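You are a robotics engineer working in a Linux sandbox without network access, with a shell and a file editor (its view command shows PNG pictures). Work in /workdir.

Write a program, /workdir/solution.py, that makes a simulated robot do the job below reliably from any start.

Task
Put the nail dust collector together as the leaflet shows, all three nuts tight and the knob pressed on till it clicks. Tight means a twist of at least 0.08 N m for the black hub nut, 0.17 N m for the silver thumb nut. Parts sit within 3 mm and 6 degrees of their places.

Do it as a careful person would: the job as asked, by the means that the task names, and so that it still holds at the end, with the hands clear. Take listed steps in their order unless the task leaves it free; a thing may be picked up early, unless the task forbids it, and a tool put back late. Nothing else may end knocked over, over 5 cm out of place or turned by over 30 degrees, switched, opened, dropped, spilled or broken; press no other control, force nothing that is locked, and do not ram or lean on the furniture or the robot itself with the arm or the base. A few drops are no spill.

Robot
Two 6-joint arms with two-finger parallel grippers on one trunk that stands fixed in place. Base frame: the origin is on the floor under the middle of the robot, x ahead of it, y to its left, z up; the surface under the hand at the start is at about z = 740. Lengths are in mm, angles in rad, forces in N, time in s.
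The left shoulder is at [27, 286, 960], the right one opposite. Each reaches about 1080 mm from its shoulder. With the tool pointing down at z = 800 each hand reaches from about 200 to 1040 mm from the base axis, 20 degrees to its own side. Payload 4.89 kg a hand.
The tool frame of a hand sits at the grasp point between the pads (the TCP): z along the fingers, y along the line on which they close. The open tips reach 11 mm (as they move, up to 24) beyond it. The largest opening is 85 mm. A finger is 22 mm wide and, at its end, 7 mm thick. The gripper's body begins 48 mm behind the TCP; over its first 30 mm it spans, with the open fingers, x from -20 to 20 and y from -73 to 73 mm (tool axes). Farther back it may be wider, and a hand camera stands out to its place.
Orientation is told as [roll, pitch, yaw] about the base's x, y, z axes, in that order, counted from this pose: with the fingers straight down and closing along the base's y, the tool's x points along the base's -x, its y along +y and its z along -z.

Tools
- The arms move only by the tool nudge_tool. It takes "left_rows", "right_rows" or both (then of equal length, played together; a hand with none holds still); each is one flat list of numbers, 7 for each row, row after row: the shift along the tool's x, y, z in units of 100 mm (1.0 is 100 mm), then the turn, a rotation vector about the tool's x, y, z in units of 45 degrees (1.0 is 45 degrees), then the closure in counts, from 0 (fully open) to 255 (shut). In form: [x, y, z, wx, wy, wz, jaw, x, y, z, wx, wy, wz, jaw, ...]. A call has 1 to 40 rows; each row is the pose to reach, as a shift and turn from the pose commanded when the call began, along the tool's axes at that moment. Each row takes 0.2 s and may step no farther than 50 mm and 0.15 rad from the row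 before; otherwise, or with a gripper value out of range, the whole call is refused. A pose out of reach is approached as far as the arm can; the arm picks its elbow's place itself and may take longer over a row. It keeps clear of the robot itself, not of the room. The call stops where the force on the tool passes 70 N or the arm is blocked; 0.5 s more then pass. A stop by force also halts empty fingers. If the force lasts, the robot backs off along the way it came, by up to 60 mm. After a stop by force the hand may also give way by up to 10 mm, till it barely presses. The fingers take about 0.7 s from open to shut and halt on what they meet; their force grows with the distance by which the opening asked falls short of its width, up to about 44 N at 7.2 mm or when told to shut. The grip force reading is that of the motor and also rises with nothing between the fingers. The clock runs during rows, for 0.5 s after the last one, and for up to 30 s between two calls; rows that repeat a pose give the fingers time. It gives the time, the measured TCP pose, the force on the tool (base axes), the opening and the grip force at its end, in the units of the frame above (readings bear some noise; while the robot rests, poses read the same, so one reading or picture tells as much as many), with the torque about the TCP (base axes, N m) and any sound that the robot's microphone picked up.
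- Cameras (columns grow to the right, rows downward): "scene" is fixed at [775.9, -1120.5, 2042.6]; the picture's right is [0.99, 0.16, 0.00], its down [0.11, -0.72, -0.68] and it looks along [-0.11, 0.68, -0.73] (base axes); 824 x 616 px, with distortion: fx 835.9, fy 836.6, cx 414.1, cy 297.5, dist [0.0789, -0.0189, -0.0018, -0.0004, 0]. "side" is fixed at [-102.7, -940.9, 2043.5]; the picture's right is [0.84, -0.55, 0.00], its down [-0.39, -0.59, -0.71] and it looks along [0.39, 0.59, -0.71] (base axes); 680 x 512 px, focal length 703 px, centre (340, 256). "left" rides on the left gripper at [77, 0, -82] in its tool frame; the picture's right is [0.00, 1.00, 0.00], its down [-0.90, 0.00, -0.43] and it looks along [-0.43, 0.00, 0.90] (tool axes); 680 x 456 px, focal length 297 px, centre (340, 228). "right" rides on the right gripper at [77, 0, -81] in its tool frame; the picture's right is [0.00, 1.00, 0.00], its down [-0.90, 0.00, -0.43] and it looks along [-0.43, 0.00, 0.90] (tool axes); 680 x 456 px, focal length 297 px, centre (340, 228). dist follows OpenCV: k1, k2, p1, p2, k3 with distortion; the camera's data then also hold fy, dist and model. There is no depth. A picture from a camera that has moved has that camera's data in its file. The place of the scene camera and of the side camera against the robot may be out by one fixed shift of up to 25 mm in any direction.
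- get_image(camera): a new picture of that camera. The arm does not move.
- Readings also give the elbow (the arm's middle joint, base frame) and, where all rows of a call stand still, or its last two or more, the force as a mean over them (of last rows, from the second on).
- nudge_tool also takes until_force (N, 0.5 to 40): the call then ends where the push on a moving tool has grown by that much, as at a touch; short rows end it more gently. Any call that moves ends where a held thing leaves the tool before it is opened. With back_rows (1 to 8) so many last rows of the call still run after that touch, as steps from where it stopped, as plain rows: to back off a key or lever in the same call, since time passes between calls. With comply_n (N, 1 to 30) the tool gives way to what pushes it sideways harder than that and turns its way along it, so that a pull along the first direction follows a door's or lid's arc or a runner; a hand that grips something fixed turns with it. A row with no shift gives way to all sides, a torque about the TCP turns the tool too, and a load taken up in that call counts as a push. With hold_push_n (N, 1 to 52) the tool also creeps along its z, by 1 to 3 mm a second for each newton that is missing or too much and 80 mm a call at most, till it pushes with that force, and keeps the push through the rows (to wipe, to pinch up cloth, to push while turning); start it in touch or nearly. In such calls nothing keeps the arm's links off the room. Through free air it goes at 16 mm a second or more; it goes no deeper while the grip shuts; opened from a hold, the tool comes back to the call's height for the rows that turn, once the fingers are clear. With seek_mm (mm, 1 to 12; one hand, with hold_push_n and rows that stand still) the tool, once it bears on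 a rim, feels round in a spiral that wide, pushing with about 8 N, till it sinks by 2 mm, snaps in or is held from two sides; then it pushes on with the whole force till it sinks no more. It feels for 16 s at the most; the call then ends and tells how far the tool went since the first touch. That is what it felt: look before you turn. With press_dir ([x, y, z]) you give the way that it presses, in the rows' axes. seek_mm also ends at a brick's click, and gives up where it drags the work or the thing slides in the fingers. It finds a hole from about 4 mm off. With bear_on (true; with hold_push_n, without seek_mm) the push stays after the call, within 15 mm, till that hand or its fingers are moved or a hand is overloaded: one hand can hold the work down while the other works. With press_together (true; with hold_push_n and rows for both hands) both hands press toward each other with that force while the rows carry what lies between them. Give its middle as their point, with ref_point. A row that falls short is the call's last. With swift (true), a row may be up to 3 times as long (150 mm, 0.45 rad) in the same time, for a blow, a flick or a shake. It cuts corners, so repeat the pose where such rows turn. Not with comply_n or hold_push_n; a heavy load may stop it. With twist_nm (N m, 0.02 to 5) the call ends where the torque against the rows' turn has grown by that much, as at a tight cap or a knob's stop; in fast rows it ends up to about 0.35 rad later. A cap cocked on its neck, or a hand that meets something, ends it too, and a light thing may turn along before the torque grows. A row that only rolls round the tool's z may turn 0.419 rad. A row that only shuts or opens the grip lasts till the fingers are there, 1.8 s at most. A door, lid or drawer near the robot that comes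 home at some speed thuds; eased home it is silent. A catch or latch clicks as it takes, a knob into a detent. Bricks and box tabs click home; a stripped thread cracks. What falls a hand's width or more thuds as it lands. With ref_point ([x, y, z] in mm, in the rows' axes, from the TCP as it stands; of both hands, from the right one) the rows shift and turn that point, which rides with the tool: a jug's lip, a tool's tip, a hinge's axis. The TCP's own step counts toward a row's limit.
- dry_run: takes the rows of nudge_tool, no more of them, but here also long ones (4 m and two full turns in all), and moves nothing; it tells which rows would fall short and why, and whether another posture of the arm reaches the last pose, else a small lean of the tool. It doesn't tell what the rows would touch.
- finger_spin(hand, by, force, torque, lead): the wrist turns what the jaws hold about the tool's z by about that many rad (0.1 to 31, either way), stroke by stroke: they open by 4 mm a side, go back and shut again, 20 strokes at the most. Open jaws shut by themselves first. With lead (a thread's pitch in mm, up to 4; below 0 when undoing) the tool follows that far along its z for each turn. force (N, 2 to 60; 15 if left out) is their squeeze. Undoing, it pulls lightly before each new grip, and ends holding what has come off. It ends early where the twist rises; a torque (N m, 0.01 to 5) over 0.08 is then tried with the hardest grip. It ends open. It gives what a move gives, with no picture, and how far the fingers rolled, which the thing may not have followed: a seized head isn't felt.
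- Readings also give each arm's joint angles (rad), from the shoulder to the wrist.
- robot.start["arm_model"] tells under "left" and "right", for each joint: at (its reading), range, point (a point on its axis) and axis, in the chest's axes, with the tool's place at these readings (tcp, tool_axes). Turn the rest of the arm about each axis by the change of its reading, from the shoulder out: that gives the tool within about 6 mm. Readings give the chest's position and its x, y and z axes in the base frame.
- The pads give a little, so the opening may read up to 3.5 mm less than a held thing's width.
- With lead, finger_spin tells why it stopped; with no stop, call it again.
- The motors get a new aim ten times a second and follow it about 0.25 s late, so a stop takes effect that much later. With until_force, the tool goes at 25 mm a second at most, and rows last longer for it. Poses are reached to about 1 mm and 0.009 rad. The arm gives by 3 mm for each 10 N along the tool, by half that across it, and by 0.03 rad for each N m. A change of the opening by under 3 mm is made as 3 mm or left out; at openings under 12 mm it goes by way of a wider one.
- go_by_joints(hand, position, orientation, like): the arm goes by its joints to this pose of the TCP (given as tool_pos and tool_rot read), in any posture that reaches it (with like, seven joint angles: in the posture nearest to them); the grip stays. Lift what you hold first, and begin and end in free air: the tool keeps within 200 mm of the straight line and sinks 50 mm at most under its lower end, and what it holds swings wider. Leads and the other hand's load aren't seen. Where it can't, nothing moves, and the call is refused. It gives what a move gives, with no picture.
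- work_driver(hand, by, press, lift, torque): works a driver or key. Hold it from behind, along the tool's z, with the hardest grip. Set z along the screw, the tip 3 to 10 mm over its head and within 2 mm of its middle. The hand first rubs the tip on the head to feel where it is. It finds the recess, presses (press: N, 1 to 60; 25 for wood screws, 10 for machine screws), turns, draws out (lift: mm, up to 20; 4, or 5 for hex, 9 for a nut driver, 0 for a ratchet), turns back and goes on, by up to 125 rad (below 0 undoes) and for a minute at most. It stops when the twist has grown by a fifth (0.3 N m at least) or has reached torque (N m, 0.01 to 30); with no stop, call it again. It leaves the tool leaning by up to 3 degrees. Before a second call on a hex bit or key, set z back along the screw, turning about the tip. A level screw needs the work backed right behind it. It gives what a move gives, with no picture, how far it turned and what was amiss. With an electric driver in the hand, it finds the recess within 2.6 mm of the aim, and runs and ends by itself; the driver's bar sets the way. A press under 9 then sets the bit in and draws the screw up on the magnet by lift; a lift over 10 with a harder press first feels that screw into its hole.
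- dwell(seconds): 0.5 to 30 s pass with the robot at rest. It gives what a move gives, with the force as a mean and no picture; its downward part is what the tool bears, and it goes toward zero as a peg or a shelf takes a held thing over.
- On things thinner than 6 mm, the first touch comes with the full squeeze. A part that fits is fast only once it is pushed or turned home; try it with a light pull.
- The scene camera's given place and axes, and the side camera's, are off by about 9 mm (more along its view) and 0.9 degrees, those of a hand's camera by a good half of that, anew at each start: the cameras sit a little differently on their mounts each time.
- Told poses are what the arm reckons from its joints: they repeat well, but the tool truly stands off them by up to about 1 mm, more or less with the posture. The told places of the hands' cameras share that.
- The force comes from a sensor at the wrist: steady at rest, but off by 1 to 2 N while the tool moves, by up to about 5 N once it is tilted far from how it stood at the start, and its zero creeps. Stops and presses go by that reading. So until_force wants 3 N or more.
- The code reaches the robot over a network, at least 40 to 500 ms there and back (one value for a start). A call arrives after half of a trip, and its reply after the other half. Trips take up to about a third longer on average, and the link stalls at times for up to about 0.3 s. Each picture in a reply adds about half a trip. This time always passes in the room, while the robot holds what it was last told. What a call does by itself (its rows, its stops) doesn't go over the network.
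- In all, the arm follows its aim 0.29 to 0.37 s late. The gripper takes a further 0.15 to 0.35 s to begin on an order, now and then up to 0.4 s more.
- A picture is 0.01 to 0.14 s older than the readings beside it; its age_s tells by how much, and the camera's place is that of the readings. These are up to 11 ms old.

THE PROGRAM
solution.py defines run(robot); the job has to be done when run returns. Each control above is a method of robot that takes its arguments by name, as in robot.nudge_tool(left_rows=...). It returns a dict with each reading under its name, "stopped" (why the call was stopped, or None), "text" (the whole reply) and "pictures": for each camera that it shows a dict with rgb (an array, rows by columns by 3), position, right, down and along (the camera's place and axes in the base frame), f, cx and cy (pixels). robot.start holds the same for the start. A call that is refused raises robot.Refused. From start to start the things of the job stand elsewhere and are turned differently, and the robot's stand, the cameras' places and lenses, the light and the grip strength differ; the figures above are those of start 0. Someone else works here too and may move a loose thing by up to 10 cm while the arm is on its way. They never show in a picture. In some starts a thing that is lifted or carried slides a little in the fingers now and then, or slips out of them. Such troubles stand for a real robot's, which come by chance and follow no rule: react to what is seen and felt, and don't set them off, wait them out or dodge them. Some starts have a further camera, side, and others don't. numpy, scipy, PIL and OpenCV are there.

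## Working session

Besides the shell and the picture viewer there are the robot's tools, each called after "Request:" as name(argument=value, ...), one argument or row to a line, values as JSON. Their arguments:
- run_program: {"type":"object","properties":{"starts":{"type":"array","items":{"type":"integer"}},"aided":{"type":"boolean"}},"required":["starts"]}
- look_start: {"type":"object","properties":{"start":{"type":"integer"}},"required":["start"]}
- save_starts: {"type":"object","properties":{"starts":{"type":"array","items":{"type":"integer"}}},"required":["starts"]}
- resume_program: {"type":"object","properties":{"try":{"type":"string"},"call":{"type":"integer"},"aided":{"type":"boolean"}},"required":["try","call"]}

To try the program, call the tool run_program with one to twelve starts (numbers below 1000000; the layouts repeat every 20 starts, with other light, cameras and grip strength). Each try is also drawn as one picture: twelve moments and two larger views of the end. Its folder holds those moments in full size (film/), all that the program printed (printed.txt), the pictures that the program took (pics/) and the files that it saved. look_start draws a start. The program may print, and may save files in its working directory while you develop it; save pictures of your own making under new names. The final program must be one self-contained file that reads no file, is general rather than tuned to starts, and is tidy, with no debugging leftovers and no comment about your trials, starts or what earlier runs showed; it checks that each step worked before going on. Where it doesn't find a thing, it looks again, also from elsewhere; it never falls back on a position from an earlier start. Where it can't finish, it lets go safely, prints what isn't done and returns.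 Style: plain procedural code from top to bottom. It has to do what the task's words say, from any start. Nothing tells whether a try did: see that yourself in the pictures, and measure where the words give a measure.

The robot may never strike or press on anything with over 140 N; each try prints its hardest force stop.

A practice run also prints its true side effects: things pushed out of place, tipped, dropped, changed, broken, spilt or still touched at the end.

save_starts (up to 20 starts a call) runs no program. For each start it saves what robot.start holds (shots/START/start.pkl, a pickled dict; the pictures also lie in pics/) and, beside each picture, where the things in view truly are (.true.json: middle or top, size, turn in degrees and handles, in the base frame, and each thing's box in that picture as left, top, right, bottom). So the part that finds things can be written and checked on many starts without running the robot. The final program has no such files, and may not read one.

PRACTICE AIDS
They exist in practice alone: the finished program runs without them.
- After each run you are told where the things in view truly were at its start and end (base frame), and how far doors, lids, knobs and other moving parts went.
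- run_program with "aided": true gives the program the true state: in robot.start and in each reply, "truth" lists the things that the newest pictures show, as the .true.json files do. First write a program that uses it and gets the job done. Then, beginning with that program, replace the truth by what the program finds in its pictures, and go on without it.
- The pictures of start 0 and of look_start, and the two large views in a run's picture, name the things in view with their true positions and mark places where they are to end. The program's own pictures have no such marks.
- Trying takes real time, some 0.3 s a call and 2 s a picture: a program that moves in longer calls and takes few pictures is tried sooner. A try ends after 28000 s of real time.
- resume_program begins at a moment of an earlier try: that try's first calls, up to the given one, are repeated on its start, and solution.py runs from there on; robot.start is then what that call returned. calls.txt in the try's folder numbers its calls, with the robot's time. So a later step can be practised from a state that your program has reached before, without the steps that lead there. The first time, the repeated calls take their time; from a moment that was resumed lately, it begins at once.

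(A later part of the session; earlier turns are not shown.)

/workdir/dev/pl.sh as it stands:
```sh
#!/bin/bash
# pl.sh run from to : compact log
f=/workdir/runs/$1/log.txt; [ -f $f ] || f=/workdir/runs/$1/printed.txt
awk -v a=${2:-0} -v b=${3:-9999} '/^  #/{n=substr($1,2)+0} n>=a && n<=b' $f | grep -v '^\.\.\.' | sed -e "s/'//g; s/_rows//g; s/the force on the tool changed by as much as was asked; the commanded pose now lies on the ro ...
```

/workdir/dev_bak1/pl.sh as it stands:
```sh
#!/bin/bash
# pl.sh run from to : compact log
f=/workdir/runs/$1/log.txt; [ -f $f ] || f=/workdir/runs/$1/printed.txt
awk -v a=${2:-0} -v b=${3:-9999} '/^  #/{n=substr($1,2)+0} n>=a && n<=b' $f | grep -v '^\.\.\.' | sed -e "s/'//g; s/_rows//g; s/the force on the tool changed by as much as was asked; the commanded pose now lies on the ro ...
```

View /workdir/runs/011_start72/film.png

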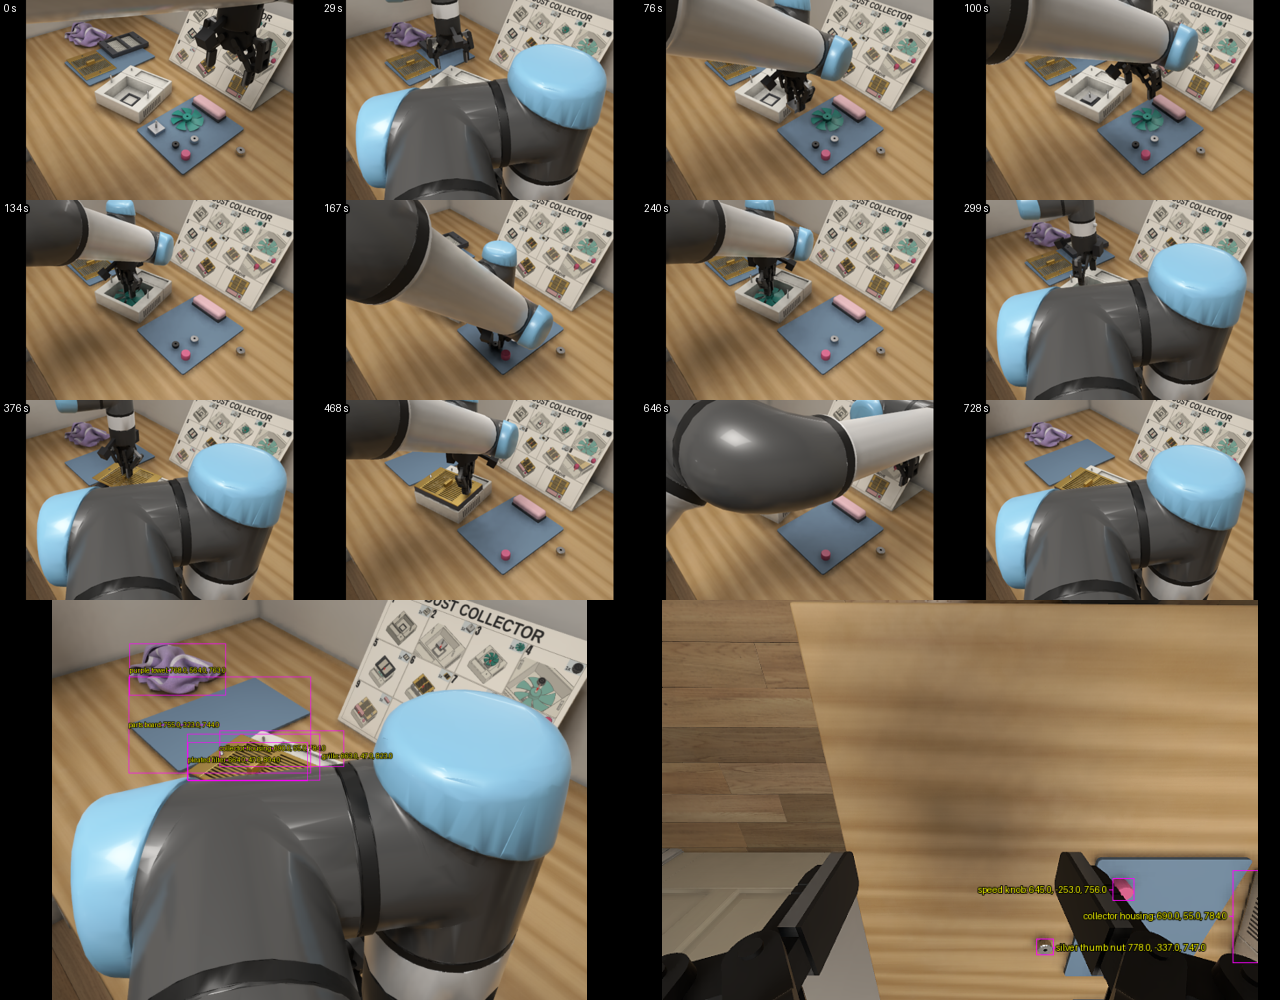

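```bash
cd /workdir && for s in 60 62 63 64 66 69 71 73 74 85; do echo "== $s"; awk '/^STEP/{printf "\n  %s %s: ", $2, $3} /^guess/{gsub(/[][]/," "); printf "g(%d,%d %s) ", $2,$3,$NF} /^try/{printf "%s ", $5} /^three/{printf "3v%s ", $NF} /^five/{printf "5v%s ", $NF} /^again/{printf "ag%s ", $NF} /^slid/{gsub(/[][]/," "); if ($4>1.3||$4<-1.3) printf "(slid %s %s) ", $4, $NF} /^tighten/{printf "T%s/%s ", $2,$NF} /^confirm/{printf "c%s ", $NF} /^PRINT/&&!/fitted|real|together/{printf "[%s] ", substr($0,7,40)}' runs/011_start$s/log.txt | cut -c1-260; echo; done
```

```text
== 60

  motor 24: g(525,-129 1.00) 3v0.99 1.2 c0.89 
  fan 49: g(650,-151 0.96) 3v0.95 0.4 c0.79 
  hub nut: g(526,-235 0.88) 3v0.89 0.2 T4/0.23 c0.83 
  filter 126: g(722,327 0.87) 3v0.85 0.1 c0.72 
  grille 154: g(566,332 0.93) 3v0.94 0.2 c0.84 
  thumb nut: g(649,-352 0.93) 3v0.76 -0.5 T2/0.31 c0.77 
  thumb nut: g(649,-352 0.93) 3v0.77 2.7 -0.5 T11/0.29 c0.76 
  knob 288: g(559,-285 0.81) 3v0.95 5.4 0.5 c0.90 
  pad 321: g(735,-167 1.00) 3v0.95 5v0.92 0.0 c0.83 

== 62

  motor 24: g(594,-71 0.89) 3v0.91 [motor: it slipped out of the fingers] 3v0.92 c0.97 
  fan 56: g(701,-98 0.96) 3v0.90 0.5 c0.71 
  hub nut: g(612,-122 0.67) 3v0.85 0.3 T1/0.17 c0.70 
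  filter 131: g(788,344 0.90) 3v0.80 (slid 5.6 0.67) 0.4 c0.61 
  grille 159: g(632,345 0.97) 3v0.96 [grille: the fingers shut to 0.0 mm] 3v0.97 (slid 4.4 0.64) 0.3 c0.85 
  thumb nut: g(672,-187 0.79) 3v0.67 5v0.68 0.8 T6/0.27 c0.74 
  thumb nut: g(881,-1 0.25) g(882,302 0.22) 3v0.40 5v0.40 ag0.41 g(889,25 0.23) g(893,-92 0.18) g(710,-302 0.73) 3v0.67 5v0.60 -0.1 T4/0.34 c0.80 
  knob 339: g(581,-183 0.76) 3v0.92 6.4 1.1 c0.93 
  pad 375: g(786,-113 0.98) 3v0.94 5.4 5.0 5.2 5.1 5.1 8.3 8.6 8.5 8.5 8.4 8.6 8.5 8.4 8.2 8.2 8.6 8.5 [pad: it would not go in] 3v0.95 (slid 5.6 0.61) -0.6 c0.70 

== 63

  motor 24: g(598,-183 0.80) 3v0.35 5v0.25 ag0.26 g(766,109 0.56) 3v0.58 5v0.52 ag0.58 g(620,-163 0.86) 3v0.90 2.8 c0.85 
  fan 73: g(702,-200 1.00) 3v0.95 0.7 c0.74 
  hub nut: g(596,-241 0.89) 3v0.92 0.2 T5/0.17 c0.78 
  filter 151: g(788,268 0.67) 3v0.78 0.1 c0.74 
  grille 179: g(623,285 0.71) 3v0.91 -0.1 c0.83 
  thumb nut: g(696,-385 0.87) 3v0.72 0.1 T12/0.33 c0.76 
  thumb nut: g(696,-385 0.87) 3v0.75 -0.1 T13/0.27 c0.80 
  knob 324: g(583,-287 0.82) 3v0.94 5.4 0.3 c0.97 
  pad 357: g(787,-215 0.95) 3v0.94 1.3 c0.85 

== 64

  motor 24: g(617,-79 0.96) 3v0.94 2.3 c0.90 
  fan 49: g(753,-48 0.99) 3v0.92 0.4 c0.72 
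  hub nut: g(627,-151 0.85) 3v0.81 0.2 T1/0.15 c0.74 
  filter 123: g(838,392 0.84) 3v0.81 0.0 c0.71 
  grille 151: g(631,406 0.94) 3v0.87 0.1 c0.86 
  thumb nut: g(803,-168 0.91) 3v0.78 -0.3 T3/0.31 c0.80 
  thumb nut: g(725,-170 0.74) 3v0.78 0.0 T2/0.28 c0.86 
  knob 277: g(632,-203 0.73) 3v0.89 0.6 c0.95 
  pad 313: g(879,-73 0.73) 3v0.95 5v0.94 3v0.99 3.2 c0.70 

== 66

  motor 24: g(647,-223 0.89) 3v0.89 2.3 c0.90 
  fan 49: g(736,-248 0.98) 3v0.93 [fan: it slipped out of the fingers] 3v0.96 0.6 c0.65 
  hub nut: g(622,-308 0.95) 3v0.87 0.2 T0/0.16 c0.80 
  filter 137: g(827,203 0.73) 3v0.76 -0.2 c0.63 
  grille 165: g(649,168 0.96) 3v0.93 -0.2 c0.79 
  thumb nut: g(708,-355 0.72) 3v0.72 -0.3 T6/0.27 c0.82 
  thumb nut: g(930,-205 0.57) g(933,191 0.54) g(607,56 0.00) g(649,60 0.00) g(782,-358 0.94) 3v0.77 0.3 T2/0.27 c0.85 
  knob 303: g(647,-356 0.90) 3v0.93 0.7 c0.92 
  pad 336: g(841,-225 0.96) 3v0.93 3.7 c0.70 

== 69

  motor 24: g(612,-168 0.94) 3v0.92 1.4 c0.91 
  fan 49: g(703,-199 1.00) 3v0.95 0.5 c0.76 
  hub nut: g(596,-240 0.93) 3v0.92 0.1 T4/0.20 c0.83 
  filter 126: g(787,257 0.72) 3v0.82 0.0 c0.68 
  grille 154: g(598,294 0.84) 3v0.94 0.1 c0.84 
  thumb nut: g(684,-292 0.83) 3v0.75 1.7 T6/0.28 c0.82 
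  thumb nut: g(897,-180 0.31) 3v0.48 5v0.48 ag0.45 g(883,216 0.31) 3v0.50 5v0.47 ag0.51 g(898,-180 0.30) g(783,130 0.21) g(786,-315 0.87) 3v0.74 1.5 T2/0.27 c0.86 
  knob 308: g(603,-326 0.94) 3v0.94 0.6 c0.96 
  pad 341: g(788,-214 0.95) 3v0.94 0.8 c0.64 

== 71

  motor 24: g(543,-121 1.00) 3v0.87 0.4 c0.86 
  fan 49: g(650,-148 0.97) 3v0.94 0.4 c0.81 
  hub nut: g(610,-299 0.46) 3v0.74 5v0.74 3v0.84 3.1 2.1 T1/0.15 c0.73 
  filter 147: g(730,276 0.71) 3v0.78 0.1 c0.72 
  grille 175: g(516,298 0.99) 3v0.95 -0.3 c0.80 
  thumb nut: g(693,-272 0.75) 3v0.77 -0.2 T11/0.32 c0.79 
  thumb nut: g(599,-243 0.69) 3v0.70 [thumb nut: the fingers shut to 0.0 mm] 3v0.71 -0.3 T9/0.28 c0.81 
  knob 331: g(534,-185 0.65) 3v0.93 0.5 c0.92 
  pad 363: g(735,-164 1.00) 3v0.94 0.1 c0.63 

== 73

  motor 24: g(544,-122 1.00) 3v0.88 1.9 c0.87 
  fan 49: g(651,-149 0.95) 3v0.93 0.3 c0.81 
  hub nut: g(532,-177 0.91) 3v0.90 0.3 T0/0.16 c0.69 
  filter 122: g(722,313 0.79) 3v0.83 0.0 c0.70 
  grille 150: g(566,301 0.69) 3v0.97 -0.1 c0.82 
  thumb nut: g(606,-255 0.85) 3v0.76 1.9 T7/0.34 c0.85 
  thumb nut: g(701,-281 0.72) 3v0.74 0.0 T6/0.29 c0.80 
  knob 283: g(528,-288 0.91) 3v0.90 0.6 c0.87 
  pad 319: g(736,-165 1.00) 3v0.95 2.1 c0.56 

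== 74

  motor 24: g(545,-71 0.94) 3v0.92 1.4 c0.85 
  fan 49: g(652,-98 1.00) 3v0.94 0.3 c0.77 
  hub nut: g(545,-139 0.96) 3v0.94 [hub nut: the fingers shut to 0.0 mm] 3v0.94 0.1 T1/0.16 c0.76 
  filter 139: g(736,362 0.78) 3v0.78 -0.3 c0.67 
  grille 167: g(534,445 0.98) 3v0.84 0.3 c0.84 
  thumb nut: g(723,-230 0.80) 3v0.73 -0.2 T3/0.27 c0.79 
  thumb nut: g(617,-217 0.72) 3v0.75 -0.1 T6/0.28 c0.78 
  knob 296: g(545,-203 0.73) 3v0.94 0.4 c0.93 
  pad 328: g(737,-113 1.00) 3v0.95 0.1 c0.81 

== 85

  motor 24: g(521,-115 0.98) 3v0.88 [motor: it slipped out of the fingers] 3v0.91 c0.95 
  fan 56: g(651,-147 0.88) 3v0.93 0.7 c0.58 
  hub nut: g(546,-300 0.41) 3v0.74 5v0.70 3v0.80 0.0 T1/0.26 c0.74 
  filter 154: g(733,301 0.69) 3v0.76 0.1 c0.69 
  grille 182: g(451,379 0.57) 3v0.93 0.0 c0.77 
  thumb nut: g(819,49 0.55) g(606,-252 0.52) 3v0.68 5v0.65 3.2 -0.5 T5/0.34 c0.76 
  thumb nut: g(819,49 0.55) g(818,148 0.38) 3v0.51 5v0.46 ag0.44 g(816,108 0.35) 3v0.43 5v0.35 ag0.40 g(830,-245 0.25) 3v0.64 5v0.62 1.5 T4/0.32 c0.77 
  knob 350: g(616,-297 0.73) 3v0.85 5v0.86 3v0.86 0.4 c0.97 
  pad 406: g(735,-163 1.00) 3v0.95 0.4 c0.75 
```

```bash
cd /workdir && bash dev/pl.sh 011_start62 375 404 200 | grep -v "^sighting" | sed 's/ stopped in.*//' | cut -c1-150 | head -60; bash dev/pl.sh 011_start63 24 50 200 | grep -v "^ #.*p\[" | cut -c1-120
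```

```text
 #375 look right TRUE [611.0,191.0,803.0] yaw -92.0 tilt 0
housing [645.21 79.02 741.07] yaw 162.8 tilt 0.0 0.75
housing alone [645.28 78.56 740.94] yaw 163.0 tilt 0.0 0.80
confirm [66.38 -97.65 54.59] yaw -0.0 tilt 0.5 0.93
PRINT knob: fitted
STEP pad 375
guess [786.62 -113.35 743.63] yaw 90.1 tilt 0.0 0.98
 #376 t914.4 r 10r p[742.2 -113.3 900.9] y0 e[0.1 0.1 0.6] F[0.4,0.6,0.3] Mz0.01 g85.2/0.0
 #377 look right TRUE [783.0,-115.0,764.0] yaw -90.0 tilt 0
 #378 t918.1 r 9r p[783.5 -114.5 855.9] y57 e[-0.3 0.1 -0.4] F[-0.2,0.5,0.7] Mz0.01 g85.2/0.1
 #379 look right TRUE [783.0,-115.0,764.0] yaw -90.0 tilt 0
 #380 t923.0 r 16r p[783.8 -113.9 856.2] y-57 e[-0. 0.7 -0.1] F[0.3,0.8,0.6] Mz0.02 g85.2/0.0
 #381 look right TRUE [783.0,-115.0,764.0] yaw -90.0 tilt 0
three views [782.11 -114.45 747.71] yaw 90.0 tilt 2.0 0.94
level [782.53 -114.46 747.69] yaw 90.0 tilt 0.0 0.89
 #382 t927.2 r 8r p[697. 166.2 856.5] y-57 e[-0.2 0.7 0.2] F[0.0,0.0,0.4] Mz0.0 g85.2/0.1
 #383 look right TRUE [783.0,-115.0,764.0] yaw -90.0 tilt 0
 #384 t932.1 r 16r p[697.5 165.7 856.2] y57 e[0.3 0.2 -0.1] F[0.0,0.4,0.3] Mz0.01 g85.2/0.0
 #385 look right TRUE [783.0,-115.0,764.0] yaw -90.0 tilt 0
housing [644.43 78.91 740.88] yaw 162.8 tilt 0.0 0.66
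housing alone [644.92 78.52 740.73] yaw 163.1 tilt 0.0 0.86
grip: blocked 0.0 (min 0.0) gap 52.0 final True in-hand pitch 0.00 [782.53 -114.46 791.3] yaw 90.0 tilt 180.0 1.57
 #386 t935.4 r 8r p[781.8 -114.3 868.2] y90 e[-0.7 0.2 -0.1] F[0.2,1.0,0.3] Mz0.01 g51.1/0.1
 #387 t939.6 r 16r until_force=5 p[782.3 -114.2 791.1] y90 e[-0.2 0.3 -0.2] F[0.2,0.5,0.7] Mz0.02 g51.1/0.1
 #388 t942.2 r 1r p[782.6 -114.9 791.] y90 e[0.1 -0.4 -0.3] F[0.1,0.7,0.6] Mz0.01 g38.8/50.5
 #389 look right TRUE [783.0,-115.0,764.0] yaw -90.0 tilt 0
taken [-0.43 0. 42.66] seen [-0.25 -0.03 42.52] [-0.25 -0.03 42.52] yaw -0.2 tilt 179.8 -0.20
 #390 t944.4 r 3r until_force=7 p[783. -114.7 803.1] y90 e[0.5 -0.2 -0.2] F[0.2,1.2,-0.4] Mz0.01 g38.8/50.7
 #391 t946.3 r 4r p[782.5 -114.8 887.5] y90 e[-0. -0.3 0.5] F[0.1,0.7,-0.1] Mz-0.01 g38.8/51.6
 #392 t950.3 r 15r p[696.6 165.1 888.8] y-17 e[0.4 -0.6 -0.2] F[0.1,0.3,-0.1] Mz0.02 g38.8/51.4
 #393 look right TRUE [697.0,165.0,863.0] yaw 163.0 tilt 0
slid [-0. 0. 0.4] [697.07 164.65 846.28] yaw -16.7 tilt 0.3 0.60
 #394 t953.5 r 8r p[696.4 165.7 839.1] y-17 e[0.2 0. 0.1] F[0.4,0.8,0.2] Mz0.03 g38.8/51.5
 #395 t955.3 r 5r until_force=5 p[696.6 166. 835.4] y-17 e[0.4 0.3 10.9] F[-0.4,0.8,1.1] Mz0.03 g38.8/51.1
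try 0.0 0.0 left 5.4 of 6.0 F [-0.8 0. 0.9] [-24.8 -98.72 52.4] yaw 180.0 tilt 0.4 0.00
 #396 t956.8 r 2r p[696.9 165.1 837.8] y-17 e[-0.2 -0.3 -1.2] F[-0.1,0.7,0.0] Mz0.01 g38.8/50.9
 #397 t958.5 r 5r until_force=5 p[696.9 165.3 835.] y-17 e[-0.2 -0.1 10.5] F[0.0,1.2,0.6] Mz0.01 g38.8/51.1
try 0.9 0.0 left 5.0 of 6.0 F [0.1 0.5 0.6] [-25.2 -98.14 52.] yaw 179.8 tilt 0.3 0.00
 #398 t959.9 r 2r p[696.4 166.3 839.1] y-17 e[-0.5 0. 0.1] F[0.3,0.3,-0.1] Mz0.01 g38.8/50.7
 #399 t961.8 r 5r until_force=5 p[696.6 166.2 835.2] y-17 e[-0.3 -0.1 10.7] F[0.1,0.3,0.8] Mz-0.01 g38.8/50.8
try 0.5 0.8 left 5.2 of 6.0 F [-0.2 0. 0.9] [-24.65 -98.91 52.2] yaw 179.8 tilt 0.3 0.00
 #400 t963.2 r 2r p[696. 166.5 838.4] y-17 e[-0. -0. -0.6] F[-0.5,-0.9,-0.6] Mz0.03 g38.8/51.2
 #401 t965.0 r 5r until_force=5 p[696. 166.3 835.1] y-17 e[-0. -0.2 10.6] F[0.3,0.4,0.3] Mz0.01 g38.8/51.5
try -0.4 0.8 left 5.1 of 6.0 F [0.8 1.3 0.9] [-24.01 -98.92 52.1] yaw 179.8 tilt 0.3 0.00
 #402 t966.4 r 2r p[695.2 165.9 839.2] y-17 e[-0.2 -0. 0.2] F[0.2,0.9,0.1] Mz0.01 g38.8/50.9
 #403 t968.2 r 5r until_force=5 p[695.1 166. 835.1] y-17 e[-0.3 0.1 10.6] F[-0.2,0.2,1.3] Mz0.01 g38.8/50.8
try -0.9 0.0 left 5.1 of 6.0 F [-0.4 -0.7 1.2] [-23.27 -98.29 52.1] yaw 179.8 tilt 0.3 0.00
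 #404 t969.6 r 2r p[695.6 164.9 839.1] y-17 e[0. -0.1 0.1] F[0.3,0.4,-0.3] Mz0.01 g38.8/51.0
 #24 look right TRUE [670.0,-4.0,784.0] yaw 4.0 tilt 0
calibrated right [668.68 23.37 740.36] yaw 3.7 tilt 0.0 0.93
STEP motor 24
guess [598.12 -183.84 745.] yaw 10.6 tilt 0.0 0.80
 #26 look right TRUE [597.0,-184.0,768.0] yaw 101.0 tilt 0
sighting [598.19 -183.3 746.58] yaw 10.7 tilt 0.0 0.80
 #28 look right TRUE [620.0,-164.0,768.0] yaw 99.0 tilt 0
 #30 look right TRUE [620.0,-164.0,768.0] yaw 99.0 tilt 0
three views [598.37 -183.34 746.85] yaw 10.7 tilt 1.2 0.35
 #32 look right TRUE [620.0,-164.0,768.0] yaw 99.0 tilt 0
 #34 look right TRUE [620.0,-164.0,768.0] yaw 99.0 tilt 0
five views [592.15 -184.38 759.74] yaw 75.3 tilt 86.2 0.25
again [599.42 -176.06 769.28] yaw -36.8 tilt 92.1 0.26
guess [766.4 109.99 743.8] yaw 3.8 tilt 0.0 0.56
 #37 look left TRUE [620.0,-164.0,768.0] yaw 99.0 tilt 0
sighting [762. 74.67 744.05] yaw 5.1 tilt 0.0 0.00
sighting [768.67 -33.33 744.05] yaw 3.6 tilt 0.0 0.00
sighting [764. 40. 744.05] yaw 3.6 tilt 0.0 0.00
sighting [749.65 227.62 746.71] yaw 0.5 tilt 0.0 0.15
 #39 look left TRUE [620.0,-164.0,768.0] yaw 99.0 tilt 0
 #41 look left TRUE [620.0,-164.0,768.0] yaw 99.0 tilt 0
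three views [748.43 227.87 748.32] yaw 0.9 tilt 2.5 0.58
 #43 look left TRUE [620.0,-164.0,768.0] yaw 99.0 tilt 0
 #45 look left TRUE [620.0,-164.0,768.0] yaw 99.0 tilt 0
five views [748.31 230.69 748.75] yaw 1.4 tilt 6.6 0.52
again [745.55 221.9 777.33] yaw 3.6 tilt 155.2 0.58
 #48 look right TRUE [620.0,-164.0,768.0] yaw 99.0 tilt 0
guess [620.54 -163.17 745.75] yaw 8.9 tilt 0.0 0.86
 #50 look right TRUE [620.0,-164.0,768.0] yaw 99.0 tilt 0
sighting [620.94 -163.02 746.95] yaw 8.9 tilt 0.0 0.83
```

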